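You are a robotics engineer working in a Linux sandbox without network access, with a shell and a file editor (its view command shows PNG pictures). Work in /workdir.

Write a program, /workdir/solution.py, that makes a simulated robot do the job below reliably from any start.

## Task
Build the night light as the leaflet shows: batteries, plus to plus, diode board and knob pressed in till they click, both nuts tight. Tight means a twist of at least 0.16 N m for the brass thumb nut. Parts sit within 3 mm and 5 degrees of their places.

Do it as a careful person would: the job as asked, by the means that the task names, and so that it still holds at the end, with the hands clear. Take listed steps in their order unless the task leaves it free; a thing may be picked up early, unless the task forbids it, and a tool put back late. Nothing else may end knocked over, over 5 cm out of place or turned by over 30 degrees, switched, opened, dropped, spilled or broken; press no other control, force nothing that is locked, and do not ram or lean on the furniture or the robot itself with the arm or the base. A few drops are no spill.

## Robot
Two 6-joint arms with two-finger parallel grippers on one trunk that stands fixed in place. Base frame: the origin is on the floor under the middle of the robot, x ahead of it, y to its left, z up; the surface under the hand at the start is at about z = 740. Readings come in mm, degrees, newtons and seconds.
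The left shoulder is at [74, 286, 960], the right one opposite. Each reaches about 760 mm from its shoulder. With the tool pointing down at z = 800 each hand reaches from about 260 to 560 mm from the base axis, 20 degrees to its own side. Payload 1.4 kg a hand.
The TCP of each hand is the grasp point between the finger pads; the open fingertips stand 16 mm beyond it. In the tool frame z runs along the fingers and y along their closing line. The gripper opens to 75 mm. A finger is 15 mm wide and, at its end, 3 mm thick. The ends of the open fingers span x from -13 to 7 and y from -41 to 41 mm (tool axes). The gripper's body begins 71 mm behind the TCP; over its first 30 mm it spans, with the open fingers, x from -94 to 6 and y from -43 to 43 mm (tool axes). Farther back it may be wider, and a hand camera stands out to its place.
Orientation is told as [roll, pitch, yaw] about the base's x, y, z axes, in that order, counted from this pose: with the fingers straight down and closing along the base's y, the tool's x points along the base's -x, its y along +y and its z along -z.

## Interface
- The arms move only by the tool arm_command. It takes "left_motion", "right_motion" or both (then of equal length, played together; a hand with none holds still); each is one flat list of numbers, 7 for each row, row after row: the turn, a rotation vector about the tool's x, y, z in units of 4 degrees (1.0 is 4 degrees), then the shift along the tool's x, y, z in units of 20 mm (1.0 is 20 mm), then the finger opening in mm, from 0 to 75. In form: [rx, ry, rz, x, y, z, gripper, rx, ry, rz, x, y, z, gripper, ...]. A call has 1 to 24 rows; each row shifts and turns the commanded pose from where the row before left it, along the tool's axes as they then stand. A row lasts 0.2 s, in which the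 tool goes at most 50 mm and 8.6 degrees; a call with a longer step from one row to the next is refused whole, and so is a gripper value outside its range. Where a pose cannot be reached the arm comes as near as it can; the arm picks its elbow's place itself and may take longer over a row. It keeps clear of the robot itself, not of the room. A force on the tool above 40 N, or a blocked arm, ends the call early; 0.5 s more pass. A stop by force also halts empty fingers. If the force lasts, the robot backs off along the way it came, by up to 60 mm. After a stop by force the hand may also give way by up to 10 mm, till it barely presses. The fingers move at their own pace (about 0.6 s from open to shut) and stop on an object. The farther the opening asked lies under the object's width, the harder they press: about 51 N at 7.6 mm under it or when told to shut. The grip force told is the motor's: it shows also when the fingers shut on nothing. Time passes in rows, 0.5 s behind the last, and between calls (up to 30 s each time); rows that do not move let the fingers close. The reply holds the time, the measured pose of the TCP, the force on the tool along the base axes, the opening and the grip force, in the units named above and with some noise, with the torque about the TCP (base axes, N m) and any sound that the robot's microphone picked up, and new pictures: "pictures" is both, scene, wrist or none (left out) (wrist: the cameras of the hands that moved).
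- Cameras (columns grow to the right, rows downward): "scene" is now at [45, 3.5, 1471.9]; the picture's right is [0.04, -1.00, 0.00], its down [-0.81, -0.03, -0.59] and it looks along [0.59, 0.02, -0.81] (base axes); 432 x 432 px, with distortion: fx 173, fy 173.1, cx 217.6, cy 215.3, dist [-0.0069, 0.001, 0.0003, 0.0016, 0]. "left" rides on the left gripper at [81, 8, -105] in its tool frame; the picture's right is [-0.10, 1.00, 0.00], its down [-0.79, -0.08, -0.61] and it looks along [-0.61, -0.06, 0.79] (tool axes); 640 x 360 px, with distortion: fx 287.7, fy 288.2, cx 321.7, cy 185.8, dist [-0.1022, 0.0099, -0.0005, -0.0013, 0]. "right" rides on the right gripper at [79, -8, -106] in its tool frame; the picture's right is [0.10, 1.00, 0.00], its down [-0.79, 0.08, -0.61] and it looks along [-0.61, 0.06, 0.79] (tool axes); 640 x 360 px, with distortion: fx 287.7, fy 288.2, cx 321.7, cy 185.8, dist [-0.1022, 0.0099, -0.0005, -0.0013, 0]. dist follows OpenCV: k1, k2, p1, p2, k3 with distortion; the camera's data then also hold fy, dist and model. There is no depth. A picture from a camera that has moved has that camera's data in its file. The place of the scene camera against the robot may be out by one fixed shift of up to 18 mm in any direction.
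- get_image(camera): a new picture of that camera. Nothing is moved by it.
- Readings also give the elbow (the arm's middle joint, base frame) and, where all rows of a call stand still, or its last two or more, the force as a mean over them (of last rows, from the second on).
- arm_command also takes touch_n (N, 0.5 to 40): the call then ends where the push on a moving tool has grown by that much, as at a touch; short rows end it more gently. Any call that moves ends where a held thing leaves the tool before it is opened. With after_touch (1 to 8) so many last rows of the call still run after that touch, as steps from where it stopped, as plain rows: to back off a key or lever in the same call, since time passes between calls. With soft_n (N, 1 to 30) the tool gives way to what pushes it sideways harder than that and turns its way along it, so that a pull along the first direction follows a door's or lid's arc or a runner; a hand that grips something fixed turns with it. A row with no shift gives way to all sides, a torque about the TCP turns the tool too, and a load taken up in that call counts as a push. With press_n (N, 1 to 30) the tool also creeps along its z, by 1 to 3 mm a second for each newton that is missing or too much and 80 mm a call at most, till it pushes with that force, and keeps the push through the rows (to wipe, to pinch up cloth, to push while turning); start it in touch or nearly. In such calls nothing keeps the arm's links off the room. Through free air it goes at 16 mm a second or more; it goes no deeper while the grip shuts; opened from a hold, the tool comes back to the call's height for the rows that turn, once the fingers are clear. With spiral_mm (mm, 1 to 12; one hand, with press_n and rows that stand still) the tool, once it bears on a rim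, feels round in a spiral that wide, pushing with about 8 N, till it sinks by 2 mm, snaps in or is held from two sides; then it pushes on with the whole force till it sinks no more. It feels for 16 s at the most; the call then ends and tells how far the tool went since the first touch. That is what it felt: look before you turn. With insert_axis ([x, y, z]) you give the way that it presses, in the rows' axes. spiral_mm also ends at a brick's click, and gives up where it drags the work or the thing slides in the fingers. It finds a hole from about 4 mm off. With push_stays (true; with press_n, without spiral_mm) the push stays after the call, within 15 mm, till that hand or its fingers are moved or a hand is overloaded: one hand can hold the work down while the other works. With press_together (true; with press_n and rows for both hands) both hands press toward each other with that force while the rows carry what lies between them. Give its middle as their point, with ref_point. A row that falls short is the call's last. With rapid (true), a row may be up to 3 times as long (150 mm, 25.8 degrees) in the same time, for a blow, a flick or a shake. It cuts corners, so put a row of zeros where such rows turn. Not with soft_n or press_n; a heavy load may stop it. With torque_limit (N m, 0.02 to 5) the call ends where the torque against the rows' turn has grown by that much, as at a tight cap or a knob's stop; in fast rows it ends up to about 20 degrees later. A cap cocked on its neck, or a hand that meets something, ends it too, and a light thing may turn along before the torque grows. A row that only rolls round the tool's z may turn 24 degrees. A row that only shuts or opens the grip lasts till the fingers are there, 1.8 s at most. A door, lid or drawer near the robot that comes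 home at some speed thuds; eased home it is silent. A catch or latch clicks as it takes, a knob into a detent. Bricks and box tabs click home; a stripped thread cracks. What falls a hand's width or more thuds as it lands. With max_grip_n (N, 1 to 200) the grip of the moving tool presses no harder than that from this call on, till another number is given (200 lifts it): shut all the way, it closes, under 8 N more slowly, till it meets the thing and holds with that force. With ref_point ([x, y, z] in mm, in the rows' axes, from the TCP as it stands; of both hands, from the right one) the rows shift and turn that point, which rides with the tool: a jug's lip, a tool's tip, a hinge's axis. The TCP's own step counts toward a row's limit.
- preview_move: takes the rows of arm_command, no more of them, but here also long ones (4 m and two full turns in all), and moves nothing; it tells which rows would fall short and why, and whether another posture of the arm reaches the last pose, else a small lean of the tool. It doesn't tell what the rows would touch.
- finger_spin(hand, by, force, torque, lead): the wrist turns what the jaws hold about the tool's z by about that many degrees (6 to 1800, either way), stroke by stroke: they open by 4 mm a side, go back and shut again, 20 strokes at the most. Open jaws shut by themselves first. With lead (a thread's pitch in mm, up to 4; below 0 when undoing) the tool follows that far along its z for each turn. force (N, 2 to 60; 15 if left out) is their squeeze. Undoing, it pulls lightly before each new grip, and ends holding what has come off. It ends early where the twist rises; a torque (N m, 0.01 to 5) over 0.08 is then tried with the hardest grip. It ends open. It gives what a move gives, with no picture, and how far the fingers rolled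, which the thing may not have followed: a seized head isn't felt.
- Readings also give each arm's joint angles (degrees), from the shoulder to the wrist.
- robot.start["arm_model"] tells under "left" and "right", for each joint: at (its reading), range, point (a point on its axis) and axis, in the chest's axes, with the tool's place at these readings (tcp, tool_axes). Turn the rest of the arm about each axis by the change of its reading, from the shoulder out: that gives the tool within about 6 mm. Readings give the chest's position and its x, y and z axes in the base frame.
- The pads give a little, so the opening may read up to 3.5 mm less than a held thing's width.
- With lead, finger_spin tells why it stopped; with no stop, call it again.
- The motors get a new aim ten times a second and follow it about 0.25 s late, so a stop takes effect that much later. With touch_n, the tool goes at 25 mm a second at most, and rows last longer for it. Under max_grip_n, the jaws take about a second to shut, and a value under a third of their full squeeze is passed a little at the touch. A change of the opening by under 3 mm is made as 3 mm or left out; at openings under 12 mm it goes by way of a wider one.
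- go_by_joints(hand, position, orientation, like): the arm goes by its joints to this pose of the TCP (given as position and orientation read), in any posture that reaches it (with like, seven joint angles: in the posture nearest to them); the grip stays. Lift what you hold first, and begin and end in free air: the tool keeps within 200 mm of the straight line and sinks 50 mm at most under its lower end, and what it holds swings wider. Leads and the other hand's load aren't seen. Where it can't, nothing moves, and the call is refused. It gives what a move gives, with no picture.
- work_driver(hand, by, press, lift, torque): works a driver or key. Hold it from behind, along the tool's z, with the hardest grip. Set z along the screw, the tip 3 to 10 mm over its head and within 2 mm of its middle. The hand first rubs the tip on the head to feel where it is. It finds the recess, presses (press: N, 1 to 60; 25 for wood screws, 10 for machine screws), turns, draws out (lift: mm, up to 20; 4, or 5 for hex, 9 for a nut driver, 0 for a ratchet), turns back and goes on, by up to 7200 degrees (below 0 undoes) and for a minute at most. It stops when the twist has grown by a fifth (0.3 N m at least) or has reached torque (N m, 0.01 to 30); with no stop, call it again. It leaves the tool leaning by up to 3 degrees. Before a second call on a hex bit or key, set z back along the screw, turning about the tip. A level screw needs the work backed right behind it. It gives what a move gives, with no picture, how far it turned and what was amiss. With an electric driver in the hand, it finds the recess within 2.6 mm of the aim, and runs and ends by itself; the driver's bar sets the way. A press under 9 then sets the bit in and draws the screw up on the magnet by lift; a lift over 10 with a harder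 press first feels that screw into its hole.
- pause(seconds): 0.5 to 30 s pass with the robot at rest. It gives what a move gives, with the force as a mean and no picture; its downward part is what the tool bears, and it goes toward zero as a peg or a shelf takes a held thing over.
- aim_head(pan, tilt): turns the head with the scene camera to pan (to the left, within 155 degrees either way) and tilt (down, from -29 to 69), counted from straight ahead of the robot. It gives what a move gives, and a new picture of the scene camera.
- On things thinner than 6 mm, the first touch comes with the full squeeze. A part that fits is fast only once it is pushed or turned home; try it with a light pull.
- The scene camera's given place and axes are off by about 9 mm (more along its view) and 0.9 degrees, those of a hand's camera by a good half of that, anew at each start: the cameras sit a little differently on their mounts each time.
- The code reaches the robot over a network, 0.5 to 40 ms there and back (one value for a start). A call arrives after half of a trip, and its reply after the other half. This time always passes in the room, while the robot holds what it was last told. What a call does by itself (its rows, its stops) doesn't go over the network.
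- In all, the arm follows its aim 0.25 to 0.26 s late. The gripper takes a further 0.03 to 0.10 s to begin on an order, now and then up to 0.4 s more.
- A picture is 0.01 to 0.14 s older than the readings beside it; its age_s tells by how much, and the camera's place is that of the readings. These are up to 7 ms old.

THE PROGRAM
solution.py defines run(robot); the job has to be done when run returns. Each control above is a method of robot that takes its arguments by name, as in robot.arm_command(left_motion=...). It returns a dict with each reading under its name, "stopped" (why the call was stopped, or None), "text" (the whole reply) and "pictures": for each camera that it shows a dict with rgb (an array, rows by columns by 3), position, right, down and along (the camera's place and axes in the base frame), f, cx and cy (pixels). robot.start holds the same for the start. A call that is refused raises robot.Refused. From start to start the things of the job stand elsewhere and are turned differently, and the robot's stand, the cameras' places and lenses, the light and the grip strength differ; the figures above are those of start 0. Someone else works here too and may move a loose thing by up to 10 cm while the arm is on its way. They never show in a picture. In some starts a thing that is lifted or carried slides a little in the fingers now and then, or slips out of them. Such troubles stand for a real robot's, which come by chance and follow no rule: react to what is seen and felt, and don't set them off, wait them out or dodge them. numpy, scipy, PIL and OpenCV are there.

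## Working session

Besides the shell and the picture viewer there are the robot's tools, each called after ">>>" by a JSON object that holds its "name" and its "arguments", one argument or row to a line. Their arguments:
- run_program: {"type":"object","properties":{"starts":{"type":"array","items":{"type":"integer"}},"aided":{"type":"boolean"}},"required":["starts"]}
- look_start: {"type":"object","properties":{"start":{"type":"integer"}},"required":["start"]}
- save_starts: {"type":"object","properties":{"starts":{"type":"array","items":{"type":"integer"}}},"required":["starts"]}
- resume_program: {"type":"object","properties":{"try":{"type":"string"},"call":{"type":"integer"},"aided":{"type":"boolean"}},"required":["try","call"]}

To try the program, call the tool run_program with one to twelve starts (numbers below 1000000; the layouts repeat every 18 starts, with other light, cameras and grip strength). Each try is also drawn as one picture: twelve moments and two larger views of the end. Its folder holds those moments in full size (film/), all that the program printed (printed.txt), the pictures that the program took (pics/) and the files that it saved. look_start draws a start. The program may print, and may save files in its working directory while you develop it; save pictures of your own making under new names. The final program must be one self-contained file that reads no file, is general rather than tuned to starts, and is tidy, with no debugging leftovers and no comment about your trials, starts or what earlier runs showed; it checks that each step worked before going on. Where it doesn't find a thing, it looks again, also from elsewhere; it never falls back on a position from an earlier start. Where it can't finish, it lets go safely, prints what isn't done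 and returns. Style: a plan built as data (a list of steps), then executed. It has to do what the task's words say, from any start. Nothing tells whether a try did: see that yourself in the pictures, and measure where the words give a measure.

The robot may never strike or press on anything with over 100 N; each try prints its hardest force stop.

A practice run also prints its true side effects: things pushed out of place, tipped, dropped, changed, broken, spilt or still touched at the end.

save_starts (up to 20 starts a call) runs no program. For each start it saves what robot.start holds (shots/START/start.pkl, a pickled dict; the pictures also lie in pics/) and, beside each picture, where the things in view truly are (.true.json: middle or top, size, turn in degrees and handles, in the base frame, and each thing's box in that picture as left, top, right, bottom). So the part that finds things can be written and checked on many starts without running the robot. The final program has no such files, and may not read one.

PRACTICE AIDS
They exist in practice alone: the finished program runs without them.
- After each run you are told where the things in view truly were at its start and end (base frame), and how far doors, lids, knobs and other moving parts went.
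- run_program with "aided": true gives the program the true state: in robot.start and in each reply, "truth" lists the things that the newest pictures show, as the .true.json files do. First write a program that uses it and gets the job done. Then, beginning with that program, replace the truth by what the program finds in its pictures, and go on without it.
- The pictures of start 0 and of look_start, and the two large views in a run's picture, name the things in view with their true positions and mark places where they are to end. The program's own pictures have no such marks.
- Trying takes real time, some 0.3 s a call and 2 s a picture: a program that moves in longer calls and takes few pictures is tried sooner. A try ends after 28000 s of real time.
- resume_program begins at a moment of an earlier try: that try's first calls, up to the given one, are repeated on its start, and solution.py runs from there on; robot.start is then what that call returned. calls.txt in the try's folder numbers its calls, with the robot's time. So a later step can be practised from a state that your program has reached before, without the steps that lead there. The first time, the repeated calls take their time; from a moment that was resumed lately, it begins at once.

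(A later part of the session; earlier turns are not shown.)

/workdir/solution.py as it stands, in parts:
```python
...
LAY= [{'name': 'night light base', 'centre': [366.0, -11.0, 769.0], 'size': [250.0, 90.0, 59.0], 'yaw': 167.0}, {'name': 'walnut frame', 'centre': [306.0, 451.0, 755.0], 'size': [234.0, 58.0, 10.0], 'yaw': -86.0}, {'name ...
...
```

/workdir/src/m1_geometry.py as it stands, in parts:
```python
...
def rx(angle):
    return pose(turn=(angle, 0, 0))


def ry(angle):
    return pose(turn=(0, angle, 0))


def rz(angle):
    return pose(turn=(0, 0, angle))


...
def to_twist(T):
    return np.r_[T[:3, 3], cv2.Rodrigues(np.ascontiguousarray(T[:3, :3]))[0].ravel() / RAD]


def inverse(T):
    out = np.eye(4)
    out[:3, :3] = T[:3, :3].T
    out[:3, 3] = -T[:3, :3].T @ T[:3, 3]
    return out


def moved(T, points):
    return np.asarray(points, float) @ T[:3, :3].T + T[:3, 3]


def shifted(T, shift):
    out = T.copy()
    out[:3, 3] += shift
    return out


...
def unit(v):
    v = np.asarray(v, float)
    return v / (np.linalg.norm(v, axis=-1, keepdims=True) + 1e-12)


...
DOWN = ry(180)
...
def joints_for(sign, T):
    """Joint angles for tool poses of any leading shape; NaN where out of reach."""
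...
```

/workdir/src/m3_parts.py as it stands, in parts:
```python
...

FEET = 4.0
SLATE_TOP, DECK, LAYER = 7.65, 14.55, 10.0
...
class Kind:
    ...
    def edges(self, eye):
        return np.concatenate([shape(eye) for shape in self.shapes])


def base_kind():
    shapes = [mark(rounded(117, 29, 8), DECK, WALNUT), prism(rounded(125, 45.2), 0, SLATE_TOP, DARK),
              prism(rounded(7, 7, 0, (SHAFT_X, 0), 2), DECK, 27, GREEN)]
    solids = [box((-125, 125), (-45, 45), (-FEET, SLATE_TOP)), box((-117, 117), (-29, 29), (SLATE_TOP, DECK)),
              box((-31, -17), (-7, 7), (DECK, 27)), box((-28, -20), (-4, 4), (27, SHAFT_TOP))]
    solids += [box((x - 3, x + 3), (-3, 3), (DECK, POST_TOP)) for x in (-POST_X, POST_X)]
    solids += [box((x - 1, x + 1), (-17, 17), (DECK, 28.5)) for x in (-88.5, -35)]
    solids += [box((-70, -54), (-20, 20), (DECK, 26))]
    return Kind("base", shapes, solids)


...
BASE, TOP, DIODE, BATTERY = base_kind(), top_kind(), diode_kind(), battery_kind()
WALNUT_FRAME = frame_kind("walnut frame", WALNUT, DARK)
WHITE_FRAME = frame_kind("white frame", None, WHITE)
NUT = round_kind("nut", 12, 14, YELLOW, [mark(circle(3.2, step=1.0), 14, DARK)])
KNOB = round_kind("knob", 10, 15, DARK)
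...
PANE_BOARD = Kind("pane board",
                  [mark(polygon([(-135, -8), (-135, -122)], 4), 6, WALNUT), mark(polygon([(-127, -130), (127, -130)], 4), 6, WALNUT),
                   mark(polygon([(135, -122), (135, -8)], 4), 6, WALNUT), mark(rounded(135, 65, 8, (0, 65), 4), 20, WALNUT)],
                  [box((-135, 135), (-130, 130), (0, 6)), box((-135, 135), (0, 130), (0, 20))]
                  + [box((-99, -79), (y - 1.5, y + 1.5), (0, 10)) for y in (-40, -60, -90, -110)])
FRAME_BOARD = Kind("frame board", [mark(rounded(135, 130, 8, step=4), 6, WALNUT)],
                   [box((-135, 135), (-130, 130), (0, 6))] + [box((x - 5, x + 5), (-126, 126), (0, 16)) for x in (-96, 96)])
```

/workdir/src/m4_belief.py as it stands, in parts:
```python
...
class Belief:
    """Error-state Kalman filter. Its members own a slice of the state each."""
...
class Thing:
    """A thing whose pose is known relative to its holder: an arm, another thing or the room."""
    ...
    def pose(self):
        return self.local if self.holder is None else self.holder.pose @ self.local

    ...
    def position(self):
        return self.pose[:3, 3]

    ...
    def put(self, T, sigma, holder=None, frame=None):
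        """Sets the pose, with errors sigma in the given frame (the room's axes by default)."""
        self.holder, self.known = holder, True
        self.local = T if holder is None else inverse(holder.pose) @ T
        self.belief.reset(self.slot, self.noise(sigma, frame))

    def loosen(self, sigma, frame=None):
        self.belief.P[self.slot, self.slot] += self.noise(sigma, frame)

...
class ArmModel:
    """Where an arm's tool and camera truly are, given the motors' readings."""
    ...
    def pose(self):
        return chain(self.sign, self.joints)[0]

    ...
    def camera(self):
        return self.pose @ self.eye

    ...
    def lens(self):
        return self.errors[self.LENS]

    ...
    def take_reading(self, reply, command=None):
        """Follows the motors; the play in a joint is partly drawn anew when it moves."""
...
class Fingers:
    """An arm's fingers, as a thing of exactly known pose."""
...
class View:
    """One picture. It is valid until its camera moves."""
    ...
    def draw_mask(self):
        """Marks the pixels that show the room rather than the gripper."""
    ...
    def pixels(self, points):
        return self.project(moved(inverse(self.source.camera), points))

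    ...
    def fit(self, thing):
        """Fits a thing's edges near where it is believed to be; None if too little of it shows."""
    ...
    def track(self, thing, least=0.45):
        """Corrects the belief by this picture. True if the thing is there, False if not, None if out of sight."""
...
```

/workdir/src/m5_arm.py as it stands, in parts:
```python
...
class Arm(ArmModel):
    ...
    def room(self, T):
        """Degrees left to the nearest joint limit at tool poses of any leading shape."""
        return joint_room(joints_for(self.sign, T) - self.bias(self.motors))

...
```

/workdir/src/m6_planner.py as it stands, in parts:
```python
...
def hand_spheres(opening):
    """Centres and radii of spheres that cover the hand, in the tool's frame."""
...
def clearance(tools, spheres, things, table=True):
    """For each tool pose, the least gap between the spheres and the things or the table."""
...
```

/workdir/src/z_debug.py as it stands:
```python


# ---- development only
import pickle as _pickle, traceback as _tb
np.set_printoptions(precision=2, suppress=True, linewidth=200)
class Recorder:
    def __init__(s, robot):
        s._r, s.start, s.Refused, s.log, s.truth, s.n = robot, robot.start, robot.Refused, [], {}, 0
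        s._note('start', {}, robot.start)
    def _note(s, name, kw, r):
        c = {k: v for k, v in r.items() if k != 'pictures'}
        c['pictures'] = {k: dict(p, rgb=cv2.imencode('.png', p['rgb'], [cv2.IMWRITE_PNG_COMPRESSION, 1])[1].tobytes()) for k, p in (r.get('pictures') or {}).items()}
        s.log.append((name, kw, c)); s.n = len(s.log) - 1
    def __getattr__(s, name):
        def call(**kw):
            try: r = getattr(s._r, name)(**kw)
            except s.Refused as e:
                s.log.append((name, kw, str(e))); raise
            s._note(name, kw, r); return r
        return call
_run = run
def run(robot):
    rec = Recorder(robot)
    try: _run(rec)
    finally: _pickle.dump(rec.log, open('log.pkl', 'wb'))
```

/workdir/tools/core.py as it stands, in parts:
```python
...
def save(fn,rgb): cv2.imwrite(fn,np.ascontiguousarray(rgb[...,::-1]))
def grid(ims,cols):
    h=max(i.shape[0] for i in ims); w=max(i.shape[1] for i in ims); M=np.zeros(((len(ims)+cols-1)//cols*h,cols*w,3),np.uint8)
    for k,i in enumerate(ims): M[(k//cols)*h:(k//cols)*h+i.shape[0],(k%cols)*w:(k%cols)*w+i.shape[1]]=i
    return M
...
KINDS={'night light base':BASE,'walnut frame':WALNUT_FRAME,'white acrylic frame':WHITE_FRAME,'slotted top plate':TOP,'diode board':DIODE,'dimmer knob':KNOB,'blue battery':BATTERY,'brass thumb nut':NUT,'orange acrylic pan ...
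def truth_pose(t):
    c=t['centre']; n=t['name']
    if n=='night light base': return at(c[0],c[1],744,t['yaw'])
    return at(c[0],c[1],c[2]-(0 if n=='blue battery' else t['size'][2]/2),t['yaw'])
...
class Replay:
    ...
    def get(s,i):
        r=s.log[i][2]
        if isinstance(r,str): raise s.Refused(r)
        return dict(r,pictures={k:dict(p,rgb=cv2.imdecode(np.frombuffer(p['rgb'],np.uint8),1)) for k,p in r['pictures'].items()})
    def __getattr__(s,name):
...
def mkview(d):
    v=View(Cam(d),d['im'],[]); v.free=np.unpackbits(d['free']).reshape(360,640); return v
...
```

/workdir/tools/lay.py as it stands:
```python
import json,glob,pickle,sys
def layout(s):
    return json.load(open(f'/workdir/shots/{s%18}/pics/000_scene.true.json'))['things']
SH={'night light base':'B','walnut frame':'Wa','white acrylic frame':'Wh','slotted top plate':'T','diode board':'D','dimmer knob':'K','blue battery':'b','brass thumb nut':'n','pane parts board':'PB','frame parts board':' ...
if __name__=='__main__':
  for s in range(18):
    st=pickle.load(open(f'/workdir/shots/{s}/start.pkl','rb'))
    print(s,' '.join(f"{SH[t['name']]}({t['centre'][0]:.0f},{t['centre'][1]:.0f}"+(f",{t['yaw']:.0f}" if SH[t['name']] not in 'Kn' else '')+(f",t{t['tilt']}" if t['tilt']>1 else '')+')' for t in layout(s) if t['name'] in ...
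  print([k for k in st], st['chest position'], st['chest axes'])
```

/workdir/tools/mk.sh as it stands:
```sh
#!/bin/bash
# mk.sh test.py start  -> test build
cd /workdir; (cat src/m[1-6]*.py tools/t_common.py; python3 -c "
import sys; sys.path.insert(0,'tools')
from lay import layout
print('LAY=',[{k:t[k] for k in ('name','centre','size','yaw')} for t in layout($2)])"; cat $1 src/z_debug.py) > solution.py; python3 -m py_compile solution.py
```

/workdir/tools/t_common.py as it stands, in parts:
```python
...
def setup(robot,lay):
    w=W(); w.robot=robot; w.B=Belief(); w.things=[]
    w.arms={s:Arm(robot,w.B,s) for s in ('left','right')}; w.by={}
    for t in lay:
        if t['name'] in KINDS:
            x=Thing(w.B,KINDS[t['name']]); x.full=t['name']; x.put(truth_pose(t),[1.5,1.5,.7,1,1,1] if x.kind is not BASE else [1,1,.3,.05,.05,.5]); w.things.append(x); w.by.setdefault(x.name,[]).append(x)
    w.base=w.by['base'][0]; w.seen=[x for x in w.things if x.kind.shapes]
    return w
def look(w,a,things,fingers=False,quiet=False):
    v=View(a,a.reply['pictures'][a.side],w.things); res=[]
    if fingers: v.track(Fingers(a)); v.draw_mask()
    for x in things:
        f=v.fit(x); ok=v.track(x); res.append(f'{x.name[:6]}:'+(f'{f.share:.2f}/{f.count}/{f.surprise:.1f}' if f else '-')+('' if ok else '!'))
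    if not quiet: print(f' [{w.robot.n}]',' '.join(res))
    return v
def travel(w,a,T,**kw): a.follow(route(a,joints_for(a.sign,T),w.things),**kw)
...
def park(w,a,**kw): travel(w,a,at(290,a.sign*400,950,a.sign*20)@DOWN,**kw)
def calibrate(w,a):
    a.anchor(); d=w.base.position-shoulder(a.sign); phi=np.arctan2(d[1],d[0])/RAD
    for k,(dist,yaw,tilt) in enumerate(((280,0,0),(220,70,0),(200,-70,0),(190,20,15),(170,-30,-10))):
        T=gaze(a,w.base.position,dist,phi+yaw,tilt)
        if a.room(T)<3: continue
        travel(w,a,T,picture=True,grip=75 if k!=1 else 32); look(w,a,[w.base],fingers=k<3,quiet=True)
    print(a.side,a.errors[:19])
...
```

View /workdir/view/a.png

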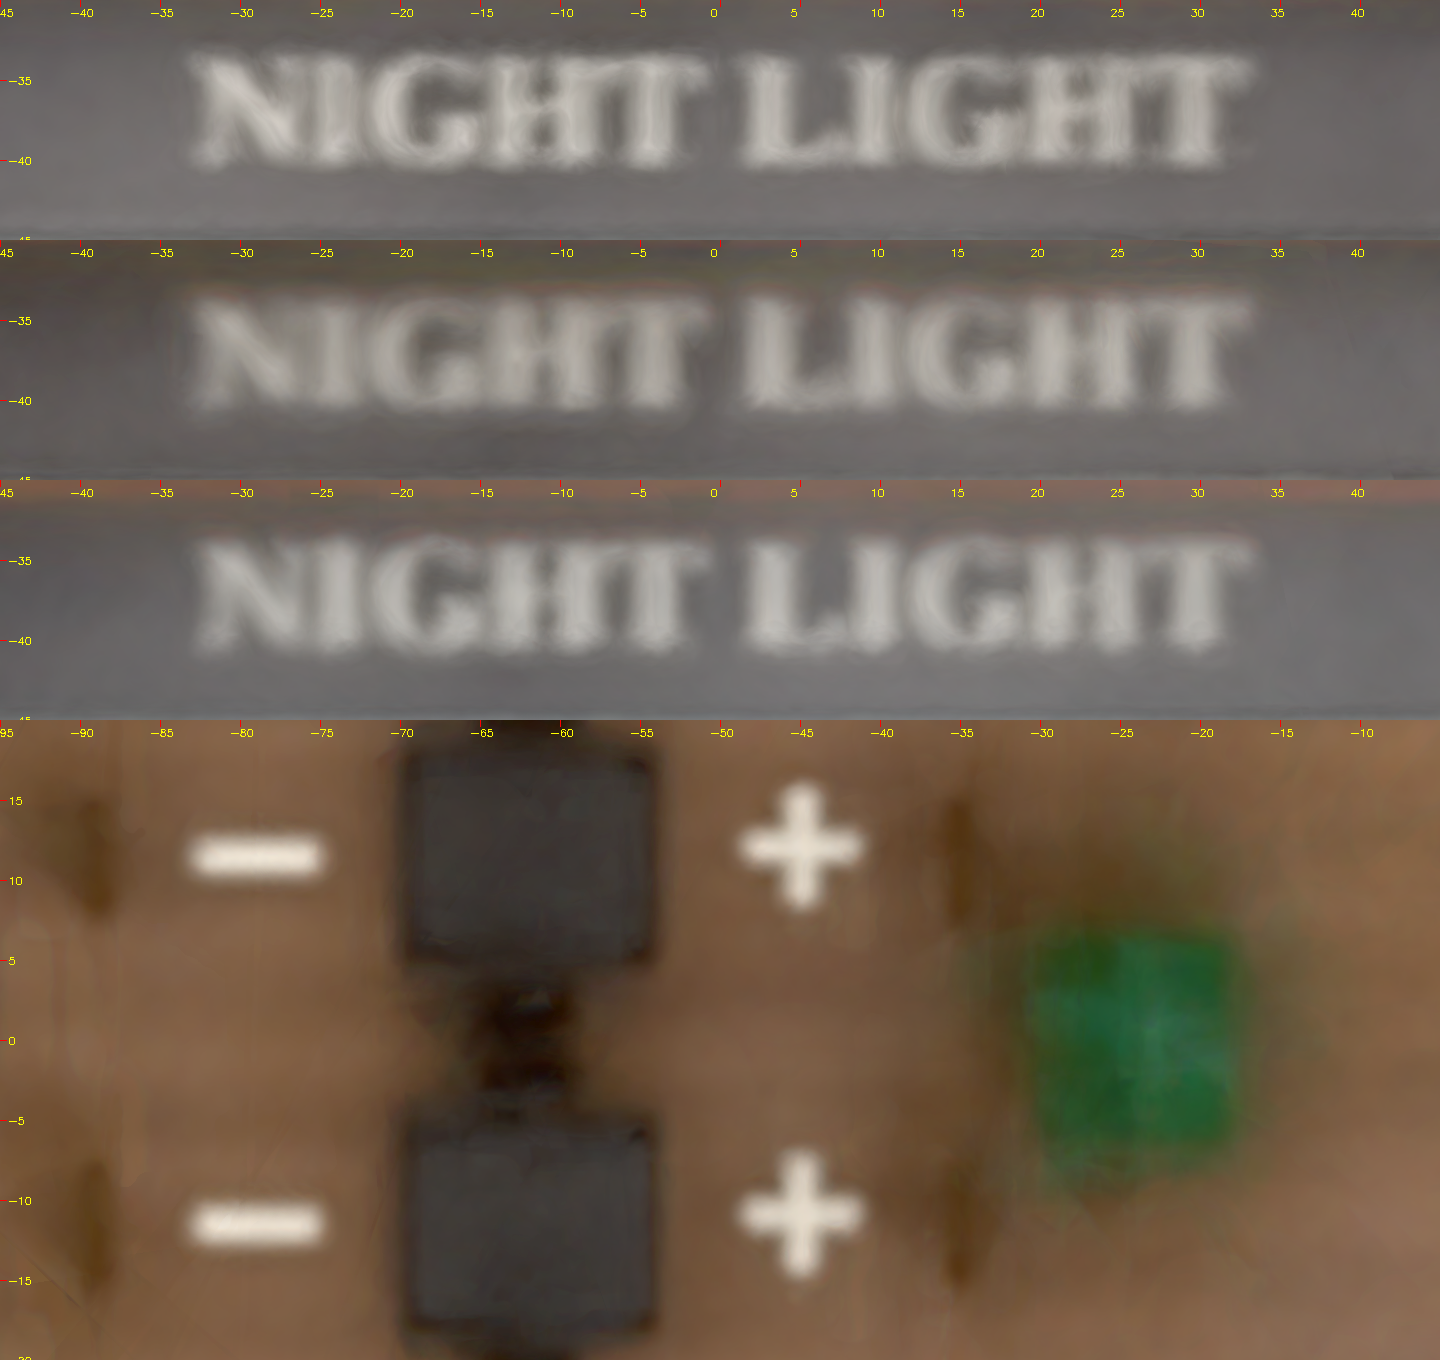

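```bash
cd /workdir; sed -i 's/prism(rounded(7, 7, 0, (SHAFT_X, 0), 2), DECK, 27, GREEN)/prism(rounded(6, 6, 0, (SHAFT_X, 0), 2), DECK, 27, GREEN)/; s/^FEET = 4.0/FEET = 3.0/' src/m3_parts.py; sed -i 's/at(c\[0\],c\[1\],744,/at(c[0],c[1],743,/' tools/t_common.py tools/core.py
cat > tools/t3.py <<'E'
def run(robot):
    w=setup(robot,LAY); rng=np.random.default_rng(1)
    for side in ('left','right'):
        a=w.arms[side]; calibrate(w,a)
        for x in w.things:
            if 'board' in x.name and x.kind is not DIODE: continue
            if x is not w.base and (x.position[1]>200)!=(side=='left'): continue
            n=0; Ts=[]
            for k in range(300):
                lo,hi=x.kind.solids[:,0].min(0),x.kind.solids[:,1].max(0); c=(lo+hi)/2+(hi-lo)*rng.uniform(-.4,.4,3)
                R=rz(rng.uniform(-180,180))@DOWN@rx(rng.uniform(-25,25))@ry(rng.uniform(-25,30)); ray=unit([rng.uniform(-.1,.1),rng.uniform(-.35,-.05),1])
                T=shifted(R,moved(x.pose,c)-moved(R@a.eye,ray*rng.uniform(145,175)))
                if a.room(T)<4 or clearance(T,hand_spheres(75),w.things)[0]<11: continue
                Ts.append(T)
                if len(Ts)>=(14 if x is w.base else 8): break
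            for T in sorted(Ts,key=lambda T:joints_for(a.sign,T)[5]):
                try: travel(w,a,T,picture=True,grip=75)
                except Trouble as e: print(e); continue
                look(w,a,[t for t in w.things if t.kind in (BASE,TOP,PANE_BOARD,FRAME_BOARD,NUT,KNOB)],quiet=True)
            print(side,x.name,robot.n)
        park(w,a)
E
tools/mk.sh tools/t3.py 5
```

```text
(no output)
```

>>> {"name": "run_program", "arguments": {
  "starts": [5]
}}

```text
start 5: the program ran to its end; ended at 431 s after 151 calls; force stops 0; side effects: none; picture: runs/014_start5/film.png
truly, at the start (base frame, mm): night light base middle [419.0, 187.0, 769.0], turned -60.0 degrees; walnut frame middle [293.0, 470.0, 761.0], turned -89.0 degrees; white acrylic frame middle [522.0, 517.0, 750.0], turned -115.0 degrees; slotted top plate middle [393.0, 527.0, 759.0], turned 94.0 degrees; orange acrylic pane middle [423.0, -79.0, 775.0], turned -90.0 degrees; green acrylic pane middle [498.0, -207.0, 793.0], turned -90.0 degrees; blue acrylic pane middle [498.0, -79.0, 810.0], turned -90.0 degrees; diode board middle [282.0, -300.0, 748.0], turned -26.0 degrees; dimmer knob middle [377.0, -13.0, 753.0], turned 64.0 degrees; blue battery middle [305.0, -110.0, 753.0], turned 177.0 degrees; blue battery middle [294.0, -20.0, 753.0], turned -84.0 degrees; brass thumb nut middle [378.0, -302.0, 747.0], turned -90.0 degrees; brass thumb nut middle [237.0, -168.0, 747.0], turned 46.0 degrees; frame parts board middle [383.0, 472.0, 748.0], turned -89.0 degrees; pane parts board middle [403.0, -145.0, 750.0], turned -90.0 degrees; night light leaflet middle [674.0, 116.0, 873.0], turned -95.0 degrees
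truly, at the end (base frame, mm): night light base middle [419.0, 187.0, 769.0], turned -60.0 degrees; walnut frame middle [293.0, 470.0, 761.0], turned -89.0 degrees; white acrylic frame middle [522.0, 517.0, 750.0], turned -115.0 degrees; slotted top plate middle [377.0, 504.0, 758.0], turned 93.0 degrees; orange acrylic pane middle [416.0, -81.0, 775.0], turned -92.0 degrees; green acrylic pane middle [487.0, -211.0, 793.0], turned -92.0 degrees; blue acrylic pane middle [489.0, -83.0, 810.0], turned -92.0 degrees; diode board middle [277.0, -305.0, 745.0], turned -18.0 degrees; dimmer knob middle [372.0, -13.0, 753.0], turned 62.0 degrees; blue battery middle [297.0, -108.0, 753.0], turned 175.0 degrees; blue battery middle [289.0, -17.0, 753.0], turned -86.0 degrees; brass thumb nut middle [378.0, -302.0, 747.0], turned -90.0 degrees; brass thumb nut middle [237.0, -168.0, 747.0], turned 46.0 degrees; pane parts board middle [394.0, -146.0, 750.0], turned -92.0 degrees; frame parts board middle [383.0, 472.0, 748.0], turned -89.0 degrees
left [-0.31 -2.25  2.12 -3.05 -1.76 -0.61  0.07  0.09  0.75  0.49  4.02 -1.9  -5.53  0.8   0.62 -0.24 -0.09 -0.79 -0.09]
left base 19
left walnut frame 28
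left white frame 38
left top plate 47
right [0.   0.   0.   0.   0.   0.   0.07 0.1  0.8  0.5  0.   0.   0.   0.   0.   0.   0.   0.   0.  ]
right base 60
right orange pane 69
right green pane 79
right blue pane 88
right diode board 97
right knob 107
right battery 116
right battery 126
right nut 138
right nut 150
```

```bash
cd /workdir; tools/mk.sh tools/t3.py 11
```

```text
(no output)
```

>>> {"name": "run_program", "arguments": {
  "starts": [11]
}}

```text
start 11: the program ran to its end; ended at 422 s after 144 calls; force stops 0; side effects: none; picture: runs/015_start11/film.png
truly, at the start (base frame, mm): night light base middle [513.0, 44.0, 769.0], turned 175.0 degrees; walnut frame middle [409.0, 336.0, 761.0], turned -101.0 degrees; white acrylic frame middle [586.0, 303.0, 761.0], turned -101.0 degrees; slotted top plate middle [498.0, 319.0, 761.0], turned -101.0 degrees; orange acrylic pane middle [523.0, -229.0, 775.0], turned -90.0 degrees; green acrylic pane middle [598.0, -357.0, 793.0], turned -90.0 degrees; blue acrylic pane middle [598.0, -229.0, 810.0], turned -90.0 degrees; diode board middle [394.0, -396.0, 751.0], turned 93.0 degrees; dimmer knob middle [416.0, -302.0, 753.0], turned -163.0 degrees; blue battery middle [377.0, -269.0, 753.0], turned 177.0 degrees; blue battery middle [298.0, -217.0, 747.0], turned 102.0 degrees; brass thumb nut middle [338.0, -333.0, 747.0], turned 45.0 degrees; brass thumb nut middle [479.0, -424.0, 753.0], turned 147.0 degrees; pane parts board middle [503.0, -295.0, 750.0], turned -90.0 degrees; frame parts board middle [498.0, 319.0, 748.0], turned -101.0 degrees
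truly, at the end (base frame, mm): night light base middle [513.0, 44.0, 769.0], turned 175.0 degrees; walnut frame middle [409.0, 336.0, 761.0], turned -101.0 degrees; white acrylic frame middle [586.0, 303.0, 761.0], turned -101.0 degrees; slotted top plate middle [498.0, 319.0, 761.0], turned -101.0 degrees; orange acrylic pane middle [523.0, -229.0, 775.0], turned -90.0 degrees; green acrylic pane middle [598.0, -357.0, 793.0], turned -90.0 degrees; blue acrylic pane middle [598.0, -229.0, 810.0], turned -90.0 degrees; diode board middle [394.0, -396.0, 751.0], turned 93.0 degrees; dimmer knob middle [416.0, -302.0, 753.0], turned -163.0 degrees; blue battery middle [377.0, -269.0, 753.0], turned 177.0 degrees; blue battery middle [298.0, -217.0, 747.0], turned 102.0 degrees; brass thumb nut middle [333.0, -385.0, 747.0], turned 45.0 degrees; brass thumb nut middle [479.0, -424.0, 753.0], turned 147.0 degrees; frame parts board middle [498.0, 319.0, 748.0], turned -101.0 degrees; pane parts board middle [503.0, -295.0, 750.0], turned -90.0 degrees
left [0.   0.   0.   0.   0.   0.   0.07 0.1  0.8  0.5  0.   0.   0.   0.   0.   0.   0.   0.   0.  ]
left base 16
left walnut frame 25
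left white frame 35
left top plate 44
right [0.   0.   0.   0.   0.   0.   0.07 0.1  0.8  0.5  0.   0.   0.   0.   0.   0.   0.   0.   0.  ]
right base 61
right orange pane 70
right green pane 79
right blue pane 89
right diode board 98
right knob 107
right battery 116
right battery 125
right nut 134
right nut 143
```

```bash
cd /workdir; cat > tools/b8.py <<'E'
from core import *
from lay import layout
KINDS['pane parts board']=PANE_BOARD; KINDS['frame parts board']=FRAME_BOARD
views=[]
for run,st in (('014',5),('015',11)):
    d=glob.glob(f'runs/{run}*')[0]; R=Replay(d); seg=[l.split() for l in open(d+'/printed.txt') if l.split()[-1].isdigit()]; seg=[(int(s[-1]),' '.join(s[1:-1])) for s in seg]
    B=Belief(); arms={s:ArmModel(B,s,R.start,R.start['pictures'][s]) for s in ('left','right')}; th=[]
    for t in layout(st):
        if t['name'] in KINDS: x=Thing(B,KINDS[t['name']]); x.T0=truth_pose(t); x.tl=1 if t['tilt']>1 else .02; th.append(x)
    for rep in range(2):
      for x in th: x.put(x.T0,[1,1,.3+x.tl,5*x.tl,5*x.tl,1]); x.bad=0
      for i in range(1,len(R.log)):
        if isinstance(R.log[i][2],str) or not R.log[i][2]['pictures']: continue
        r=R.get(i); side=list(r['pictures'])[0]; a=arms[side]; a.take_reading(r); im=r['pictures'][side]; v=View(a,im,th)
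        if rep==0: v.track(Fingers(a),.8); v.draw_mask()
        k=min([j for j,s in enumerate(seg) if s[0]>=i]+[len(seg)-1]); name=seg[k][1]; n=0
        for x in sorted(th,key=lambda x:-len(x.kind.edges(np.array([0,-99,99.])))):
            if x.kind in (BATTERY,DIODE,WALNUT_FRAME,WHITE_FRAME) and x.name!=name: continue
            ok=v.track(x,.65); n+=bool(ok)
            if ok is False and np.linalg.norm(x.position-a.pose[:3,3])<250: x.loosen([3,3,0,0,0,1])
        if rep:
            x=min([x for x in th if x.name==name],key=lambda x:np.linalg.norm(x.position-a.pose[:3,3])); f=v.fit(x)
            if f and f.share>.5: views.append(dict(run=run,inst=(run,k),name=name,side=side,im=im,rel=inverse(a.camera),lens=a.lens.copy(),free=np.packbits(v.free),T=a.camera@f.relative,n=n,share=f.share,T0=x.T0))
      print(run,[arms[s].errors[:19] for s in arms])
import collections
for k in sorted({(v['inst'],v['name']) for v in views}):
    V=[v for v in views if v['inst']==k[0]]; print(k,len(V),np.mean([v['share'] for v in V]).round(2),np.mean([to_twist(inverse(v['T0'])@v['T']) for v in V],0))
pickle.dump(views,open('view/partviews.pkl','wb'))
out=[]
for name in ('nut','knob','battery'):
    V=[v for v in views if v['name']==name]; V.sort(key=lambda v:unit(inverse(v['rel'])[:3,3]-v['T'][:3,3])[2])
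    for d in V[:5]:
        v=mkview(d); u=v.pixels(moved(d['T'],(0,0,7 if name!='battery' else 0))).astype(int); h=50 if name!='battery' else 60
        o=cv2.getRectSubPix(v.rgb,(2*h,2*h),(float(u[0]),float(u[1]))); out.append((255*(cv2.resize(o,(300,300),interpolation=cv2.INTER_CUBIC)/255)**.7).astype(np.uint8)[::-1,::-1])
save('view/a.png',grid(out,5))
E
time python3 tools/b8.py
```

```text
014 [array([ 0.28, -1.93,  0.3 , -2.17, -1.85, -0.84,  0.11,  0.19,  0.81,  0.61,  4.45, -1.89, -5.96,  0.76,  0.39, -0.18,  0.32, -1.19,  0.14]), array([-1.26,  1.02, -1.36,  3.25,  0.57, -1.85,  0.05, -0.05,  0.2 ,  0.48, -0.4 , -2.61, -0.5 , -0.15,  0.4 ,  0.02, -0.28, -0.55, -1.26])]
014 [array([ 0.34, -1.96,  0.36, -2.06, -1.83, -0.79,  0.12,  0.14,  0.82,  0.74,  4.59, -1.98, -5.87,  0.76,  0.36, -0.16,  0.26, -1.05, -0.06]), array([-1.24,  0.88, -1.14,  3.27,  0.54, -1.74,  0.06, -0.09,  0.21,  0.48, -0.53, -2.65, -0.54, -0.16,  0.45,  0.01, -0.25, -0.51, -1.27])]
015 [array([-1.21,  1.76, -1.79,  4.53,  1.04,  1.42, -0.01, -0.11,  0.81,  0.18, -4.15, -3.35,  2.75,  0.23, -0.55,  0.  ,  0.26, -1.47, -0.82]), array([ 1.48, -1.29,  0.02, -1.8 ,  0.45, -0.64,  0.07,  0.16,  0.78,  0.62,  4.48,  3.4 ,  0.24,  0.18, -0.27, -0.08,  0.06, -0.48, -0.44])]
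015 [array([-1.13,  1.48, -1.36,  4.61,  1.  ,  1.45,  0.02, -0.23,  0.83,  0.04, -4.18, -3.34,  2.71,  0.16, -0.49,  0.  ,  0.31, -1.22, -0.43]), array([ 1.56, -1.17, -0.07, -1.71,  0.43, -0.65,  0.08,  0.12,  0.79,  0.52,  4.49,  3.37,  0.3 ,  0.24, -0.29, -0.09,  0.01, -0.57, -0.8 ])]
(('014', 0), 'base') 18 0.9 [ 2.77  1.09  0.29 -0.13  0.13 -0.67]
(('014', 1), 'walnut frame') 2 0.62 [ 2.53  6.13  1.   -0.06  0.08 -0.31]
(('014', 2), 'white frame') 7 0.69 [13.64  8.87  0.11  1.31 -1.85 -0.76]
(('014', 3), 'top plate') 8 0.95 [-27.35  10.55  -0.46   0.04  -3.66  -1.19]
(('014', 4), 'base') 9 0.91 [ 5.76  0.13  0.21 -0.1   0.15 -1.07]
(('014', 5), 'orange pane') 8 0.82 [ 5.22 -1.22 -0.5  -0.19  0.05 -0.73]
(('014', 6), 'green pane') 6 0.76 [ 6.86 -3.57 -0.16  0.04 -0.23 -0.86]
(('014', 7), 'blue pane') 8 0.95 [ 7.12 -1.82  0.4  -0.09  0.07 -0.86]
(('014', 8), 'diode board') 8 1.0 [-3.17 -8.26  2.44  8.44  0.13 -0.59]
(('014', 9), 'knob') 8 0.58 [-4.07 -0.67 -1.24  0.1   0.08  0.  ]
(('014', 10), 'battery') 8 0.82 [ 2.68  4.    0.35 -0.   -0.1  -1.42]
(('014', 11), 'battery') 8 0.91 [ 3.26 -2.34  0.63 -0.   -0.03 -1.49]
(('014', 12), 'nut') 5 0.85 [-8.86  3.88 -2.52 -0.08 -0.28  0.06]
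(('014', 13), 'nut') 8 0.75 [-9.35  3.48 -2.94 -0.06 -0.11  0.02]
(('015', 0), 'base') 14 0.93 [ 5.48 -1.78 -0.05  0.19  0.15  0.78]
(('015', 1), 'walnut frame') 1 0.51 [ -7.56 -11.12  -0.58   0.07  -0.03   1.8 ]
(('015', 2), 'white frame') 8 0.69 [ -5.54 -10.39   0.27   0.28   0.07   1.35]
(('015', 3), 'top plate') 8 0.86 [ -6.37 -12.09  -0.26   0.04   0.04   1.48]
(('015', 4), 'base') 14 0.92 [ 4.44 -9.15 -0.02  0.14 -0.11  1.18]
(('015', 5), 'orange pane') 8 0.86 [-8.33  3.04 -0.38 -0.3  -0.04  1.4 ]
(('015', 6), 'green pane') 8 0.8 [-13.47   6.85   1.11  -0.2   -0.1    1.78]
(('015', 7), 'blue pane') 8 0.95 [-12.84   3.72   1.22  -0.21  -0.09   1.46]
(('015', 8), 'diode board') 8 0.98 [ 7.06 -8.45  1.74 -0.04  0.07  1.92]
(('015', 9), 'knob') 8 0.91 [-8.31 -7.69 -2.47 -0.05 -0.07 -0.  ]
(('015', 10), 'battery') 8 0.92 [-3.47 -9.19  0.49 -0.   -0.09  1.74]
(('015', 11), 'battery') 8 0.93 [ 5.23 -3.76  1.04  0.01  0.18  1.52]
(('015', 12), 'nut') 7 0.66 [-30.5  -34.56  -0.44  -0.04  -0.04   0.01]
(('015', 13), 'nut') 8 0.64 [ -1.66 -14.02  -0.82  -0.03   0.06   0.01]
real	1m24.569s
user	2m30.691s
sys	0m1.023s
```

View /workdir/view/a.png

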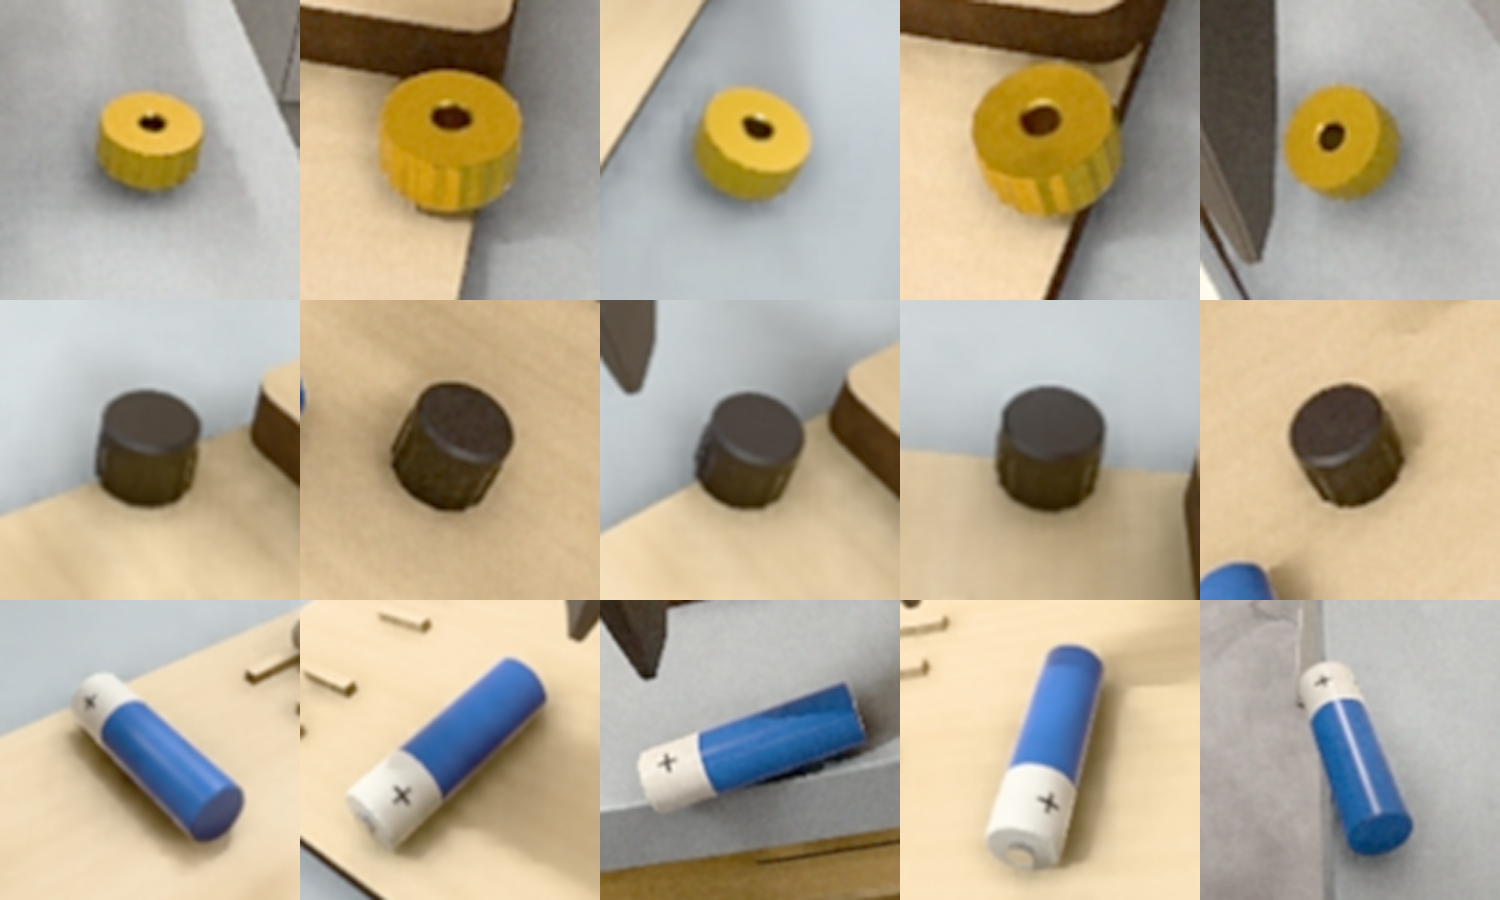

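```bash
cd /workdir; ls; ls src tools runs; wc -l src/*.py
```

```text
__pycache__
pics
runs
shots
solution.py
src
start0
tools
view
runs:
002_start1
003_start2
004_start2
005_start8
006_start12
006_start17
006_start2
007_start17
008_start17
009_start7
010_start7
011_start2
012_start17
013_start17
014_start5
015_start11

src:
m1_geometry.py
m2_shapes.py
m3_parts.py
m4_belief.py
m5_arm.py
m6_planner.py
z_debug.py

tools:
a.py
a1.py
a2.py
a3.py
a4.py
a5.py
a6.py
a7.py
a8.py
a9.py
b0.py
b1.py
b2.py
b3.py
b4.py
b5.py
b6.py
b7.py
b8.py
core.py
lay.py
lib0.py
mk.sh
mont.py
pics.py
t1.py
t2.py
t3.py
t_common.py
vis0.py
  168 src/m1_geometry.py
  131 src/m2_shapes.py
  115 src/m3_parts.py
  375 src/m4_belief.py
   93 src/m5_arm.py
   98 src/m6_planner.py
   25 src/z_debug.py
 1005 total
```

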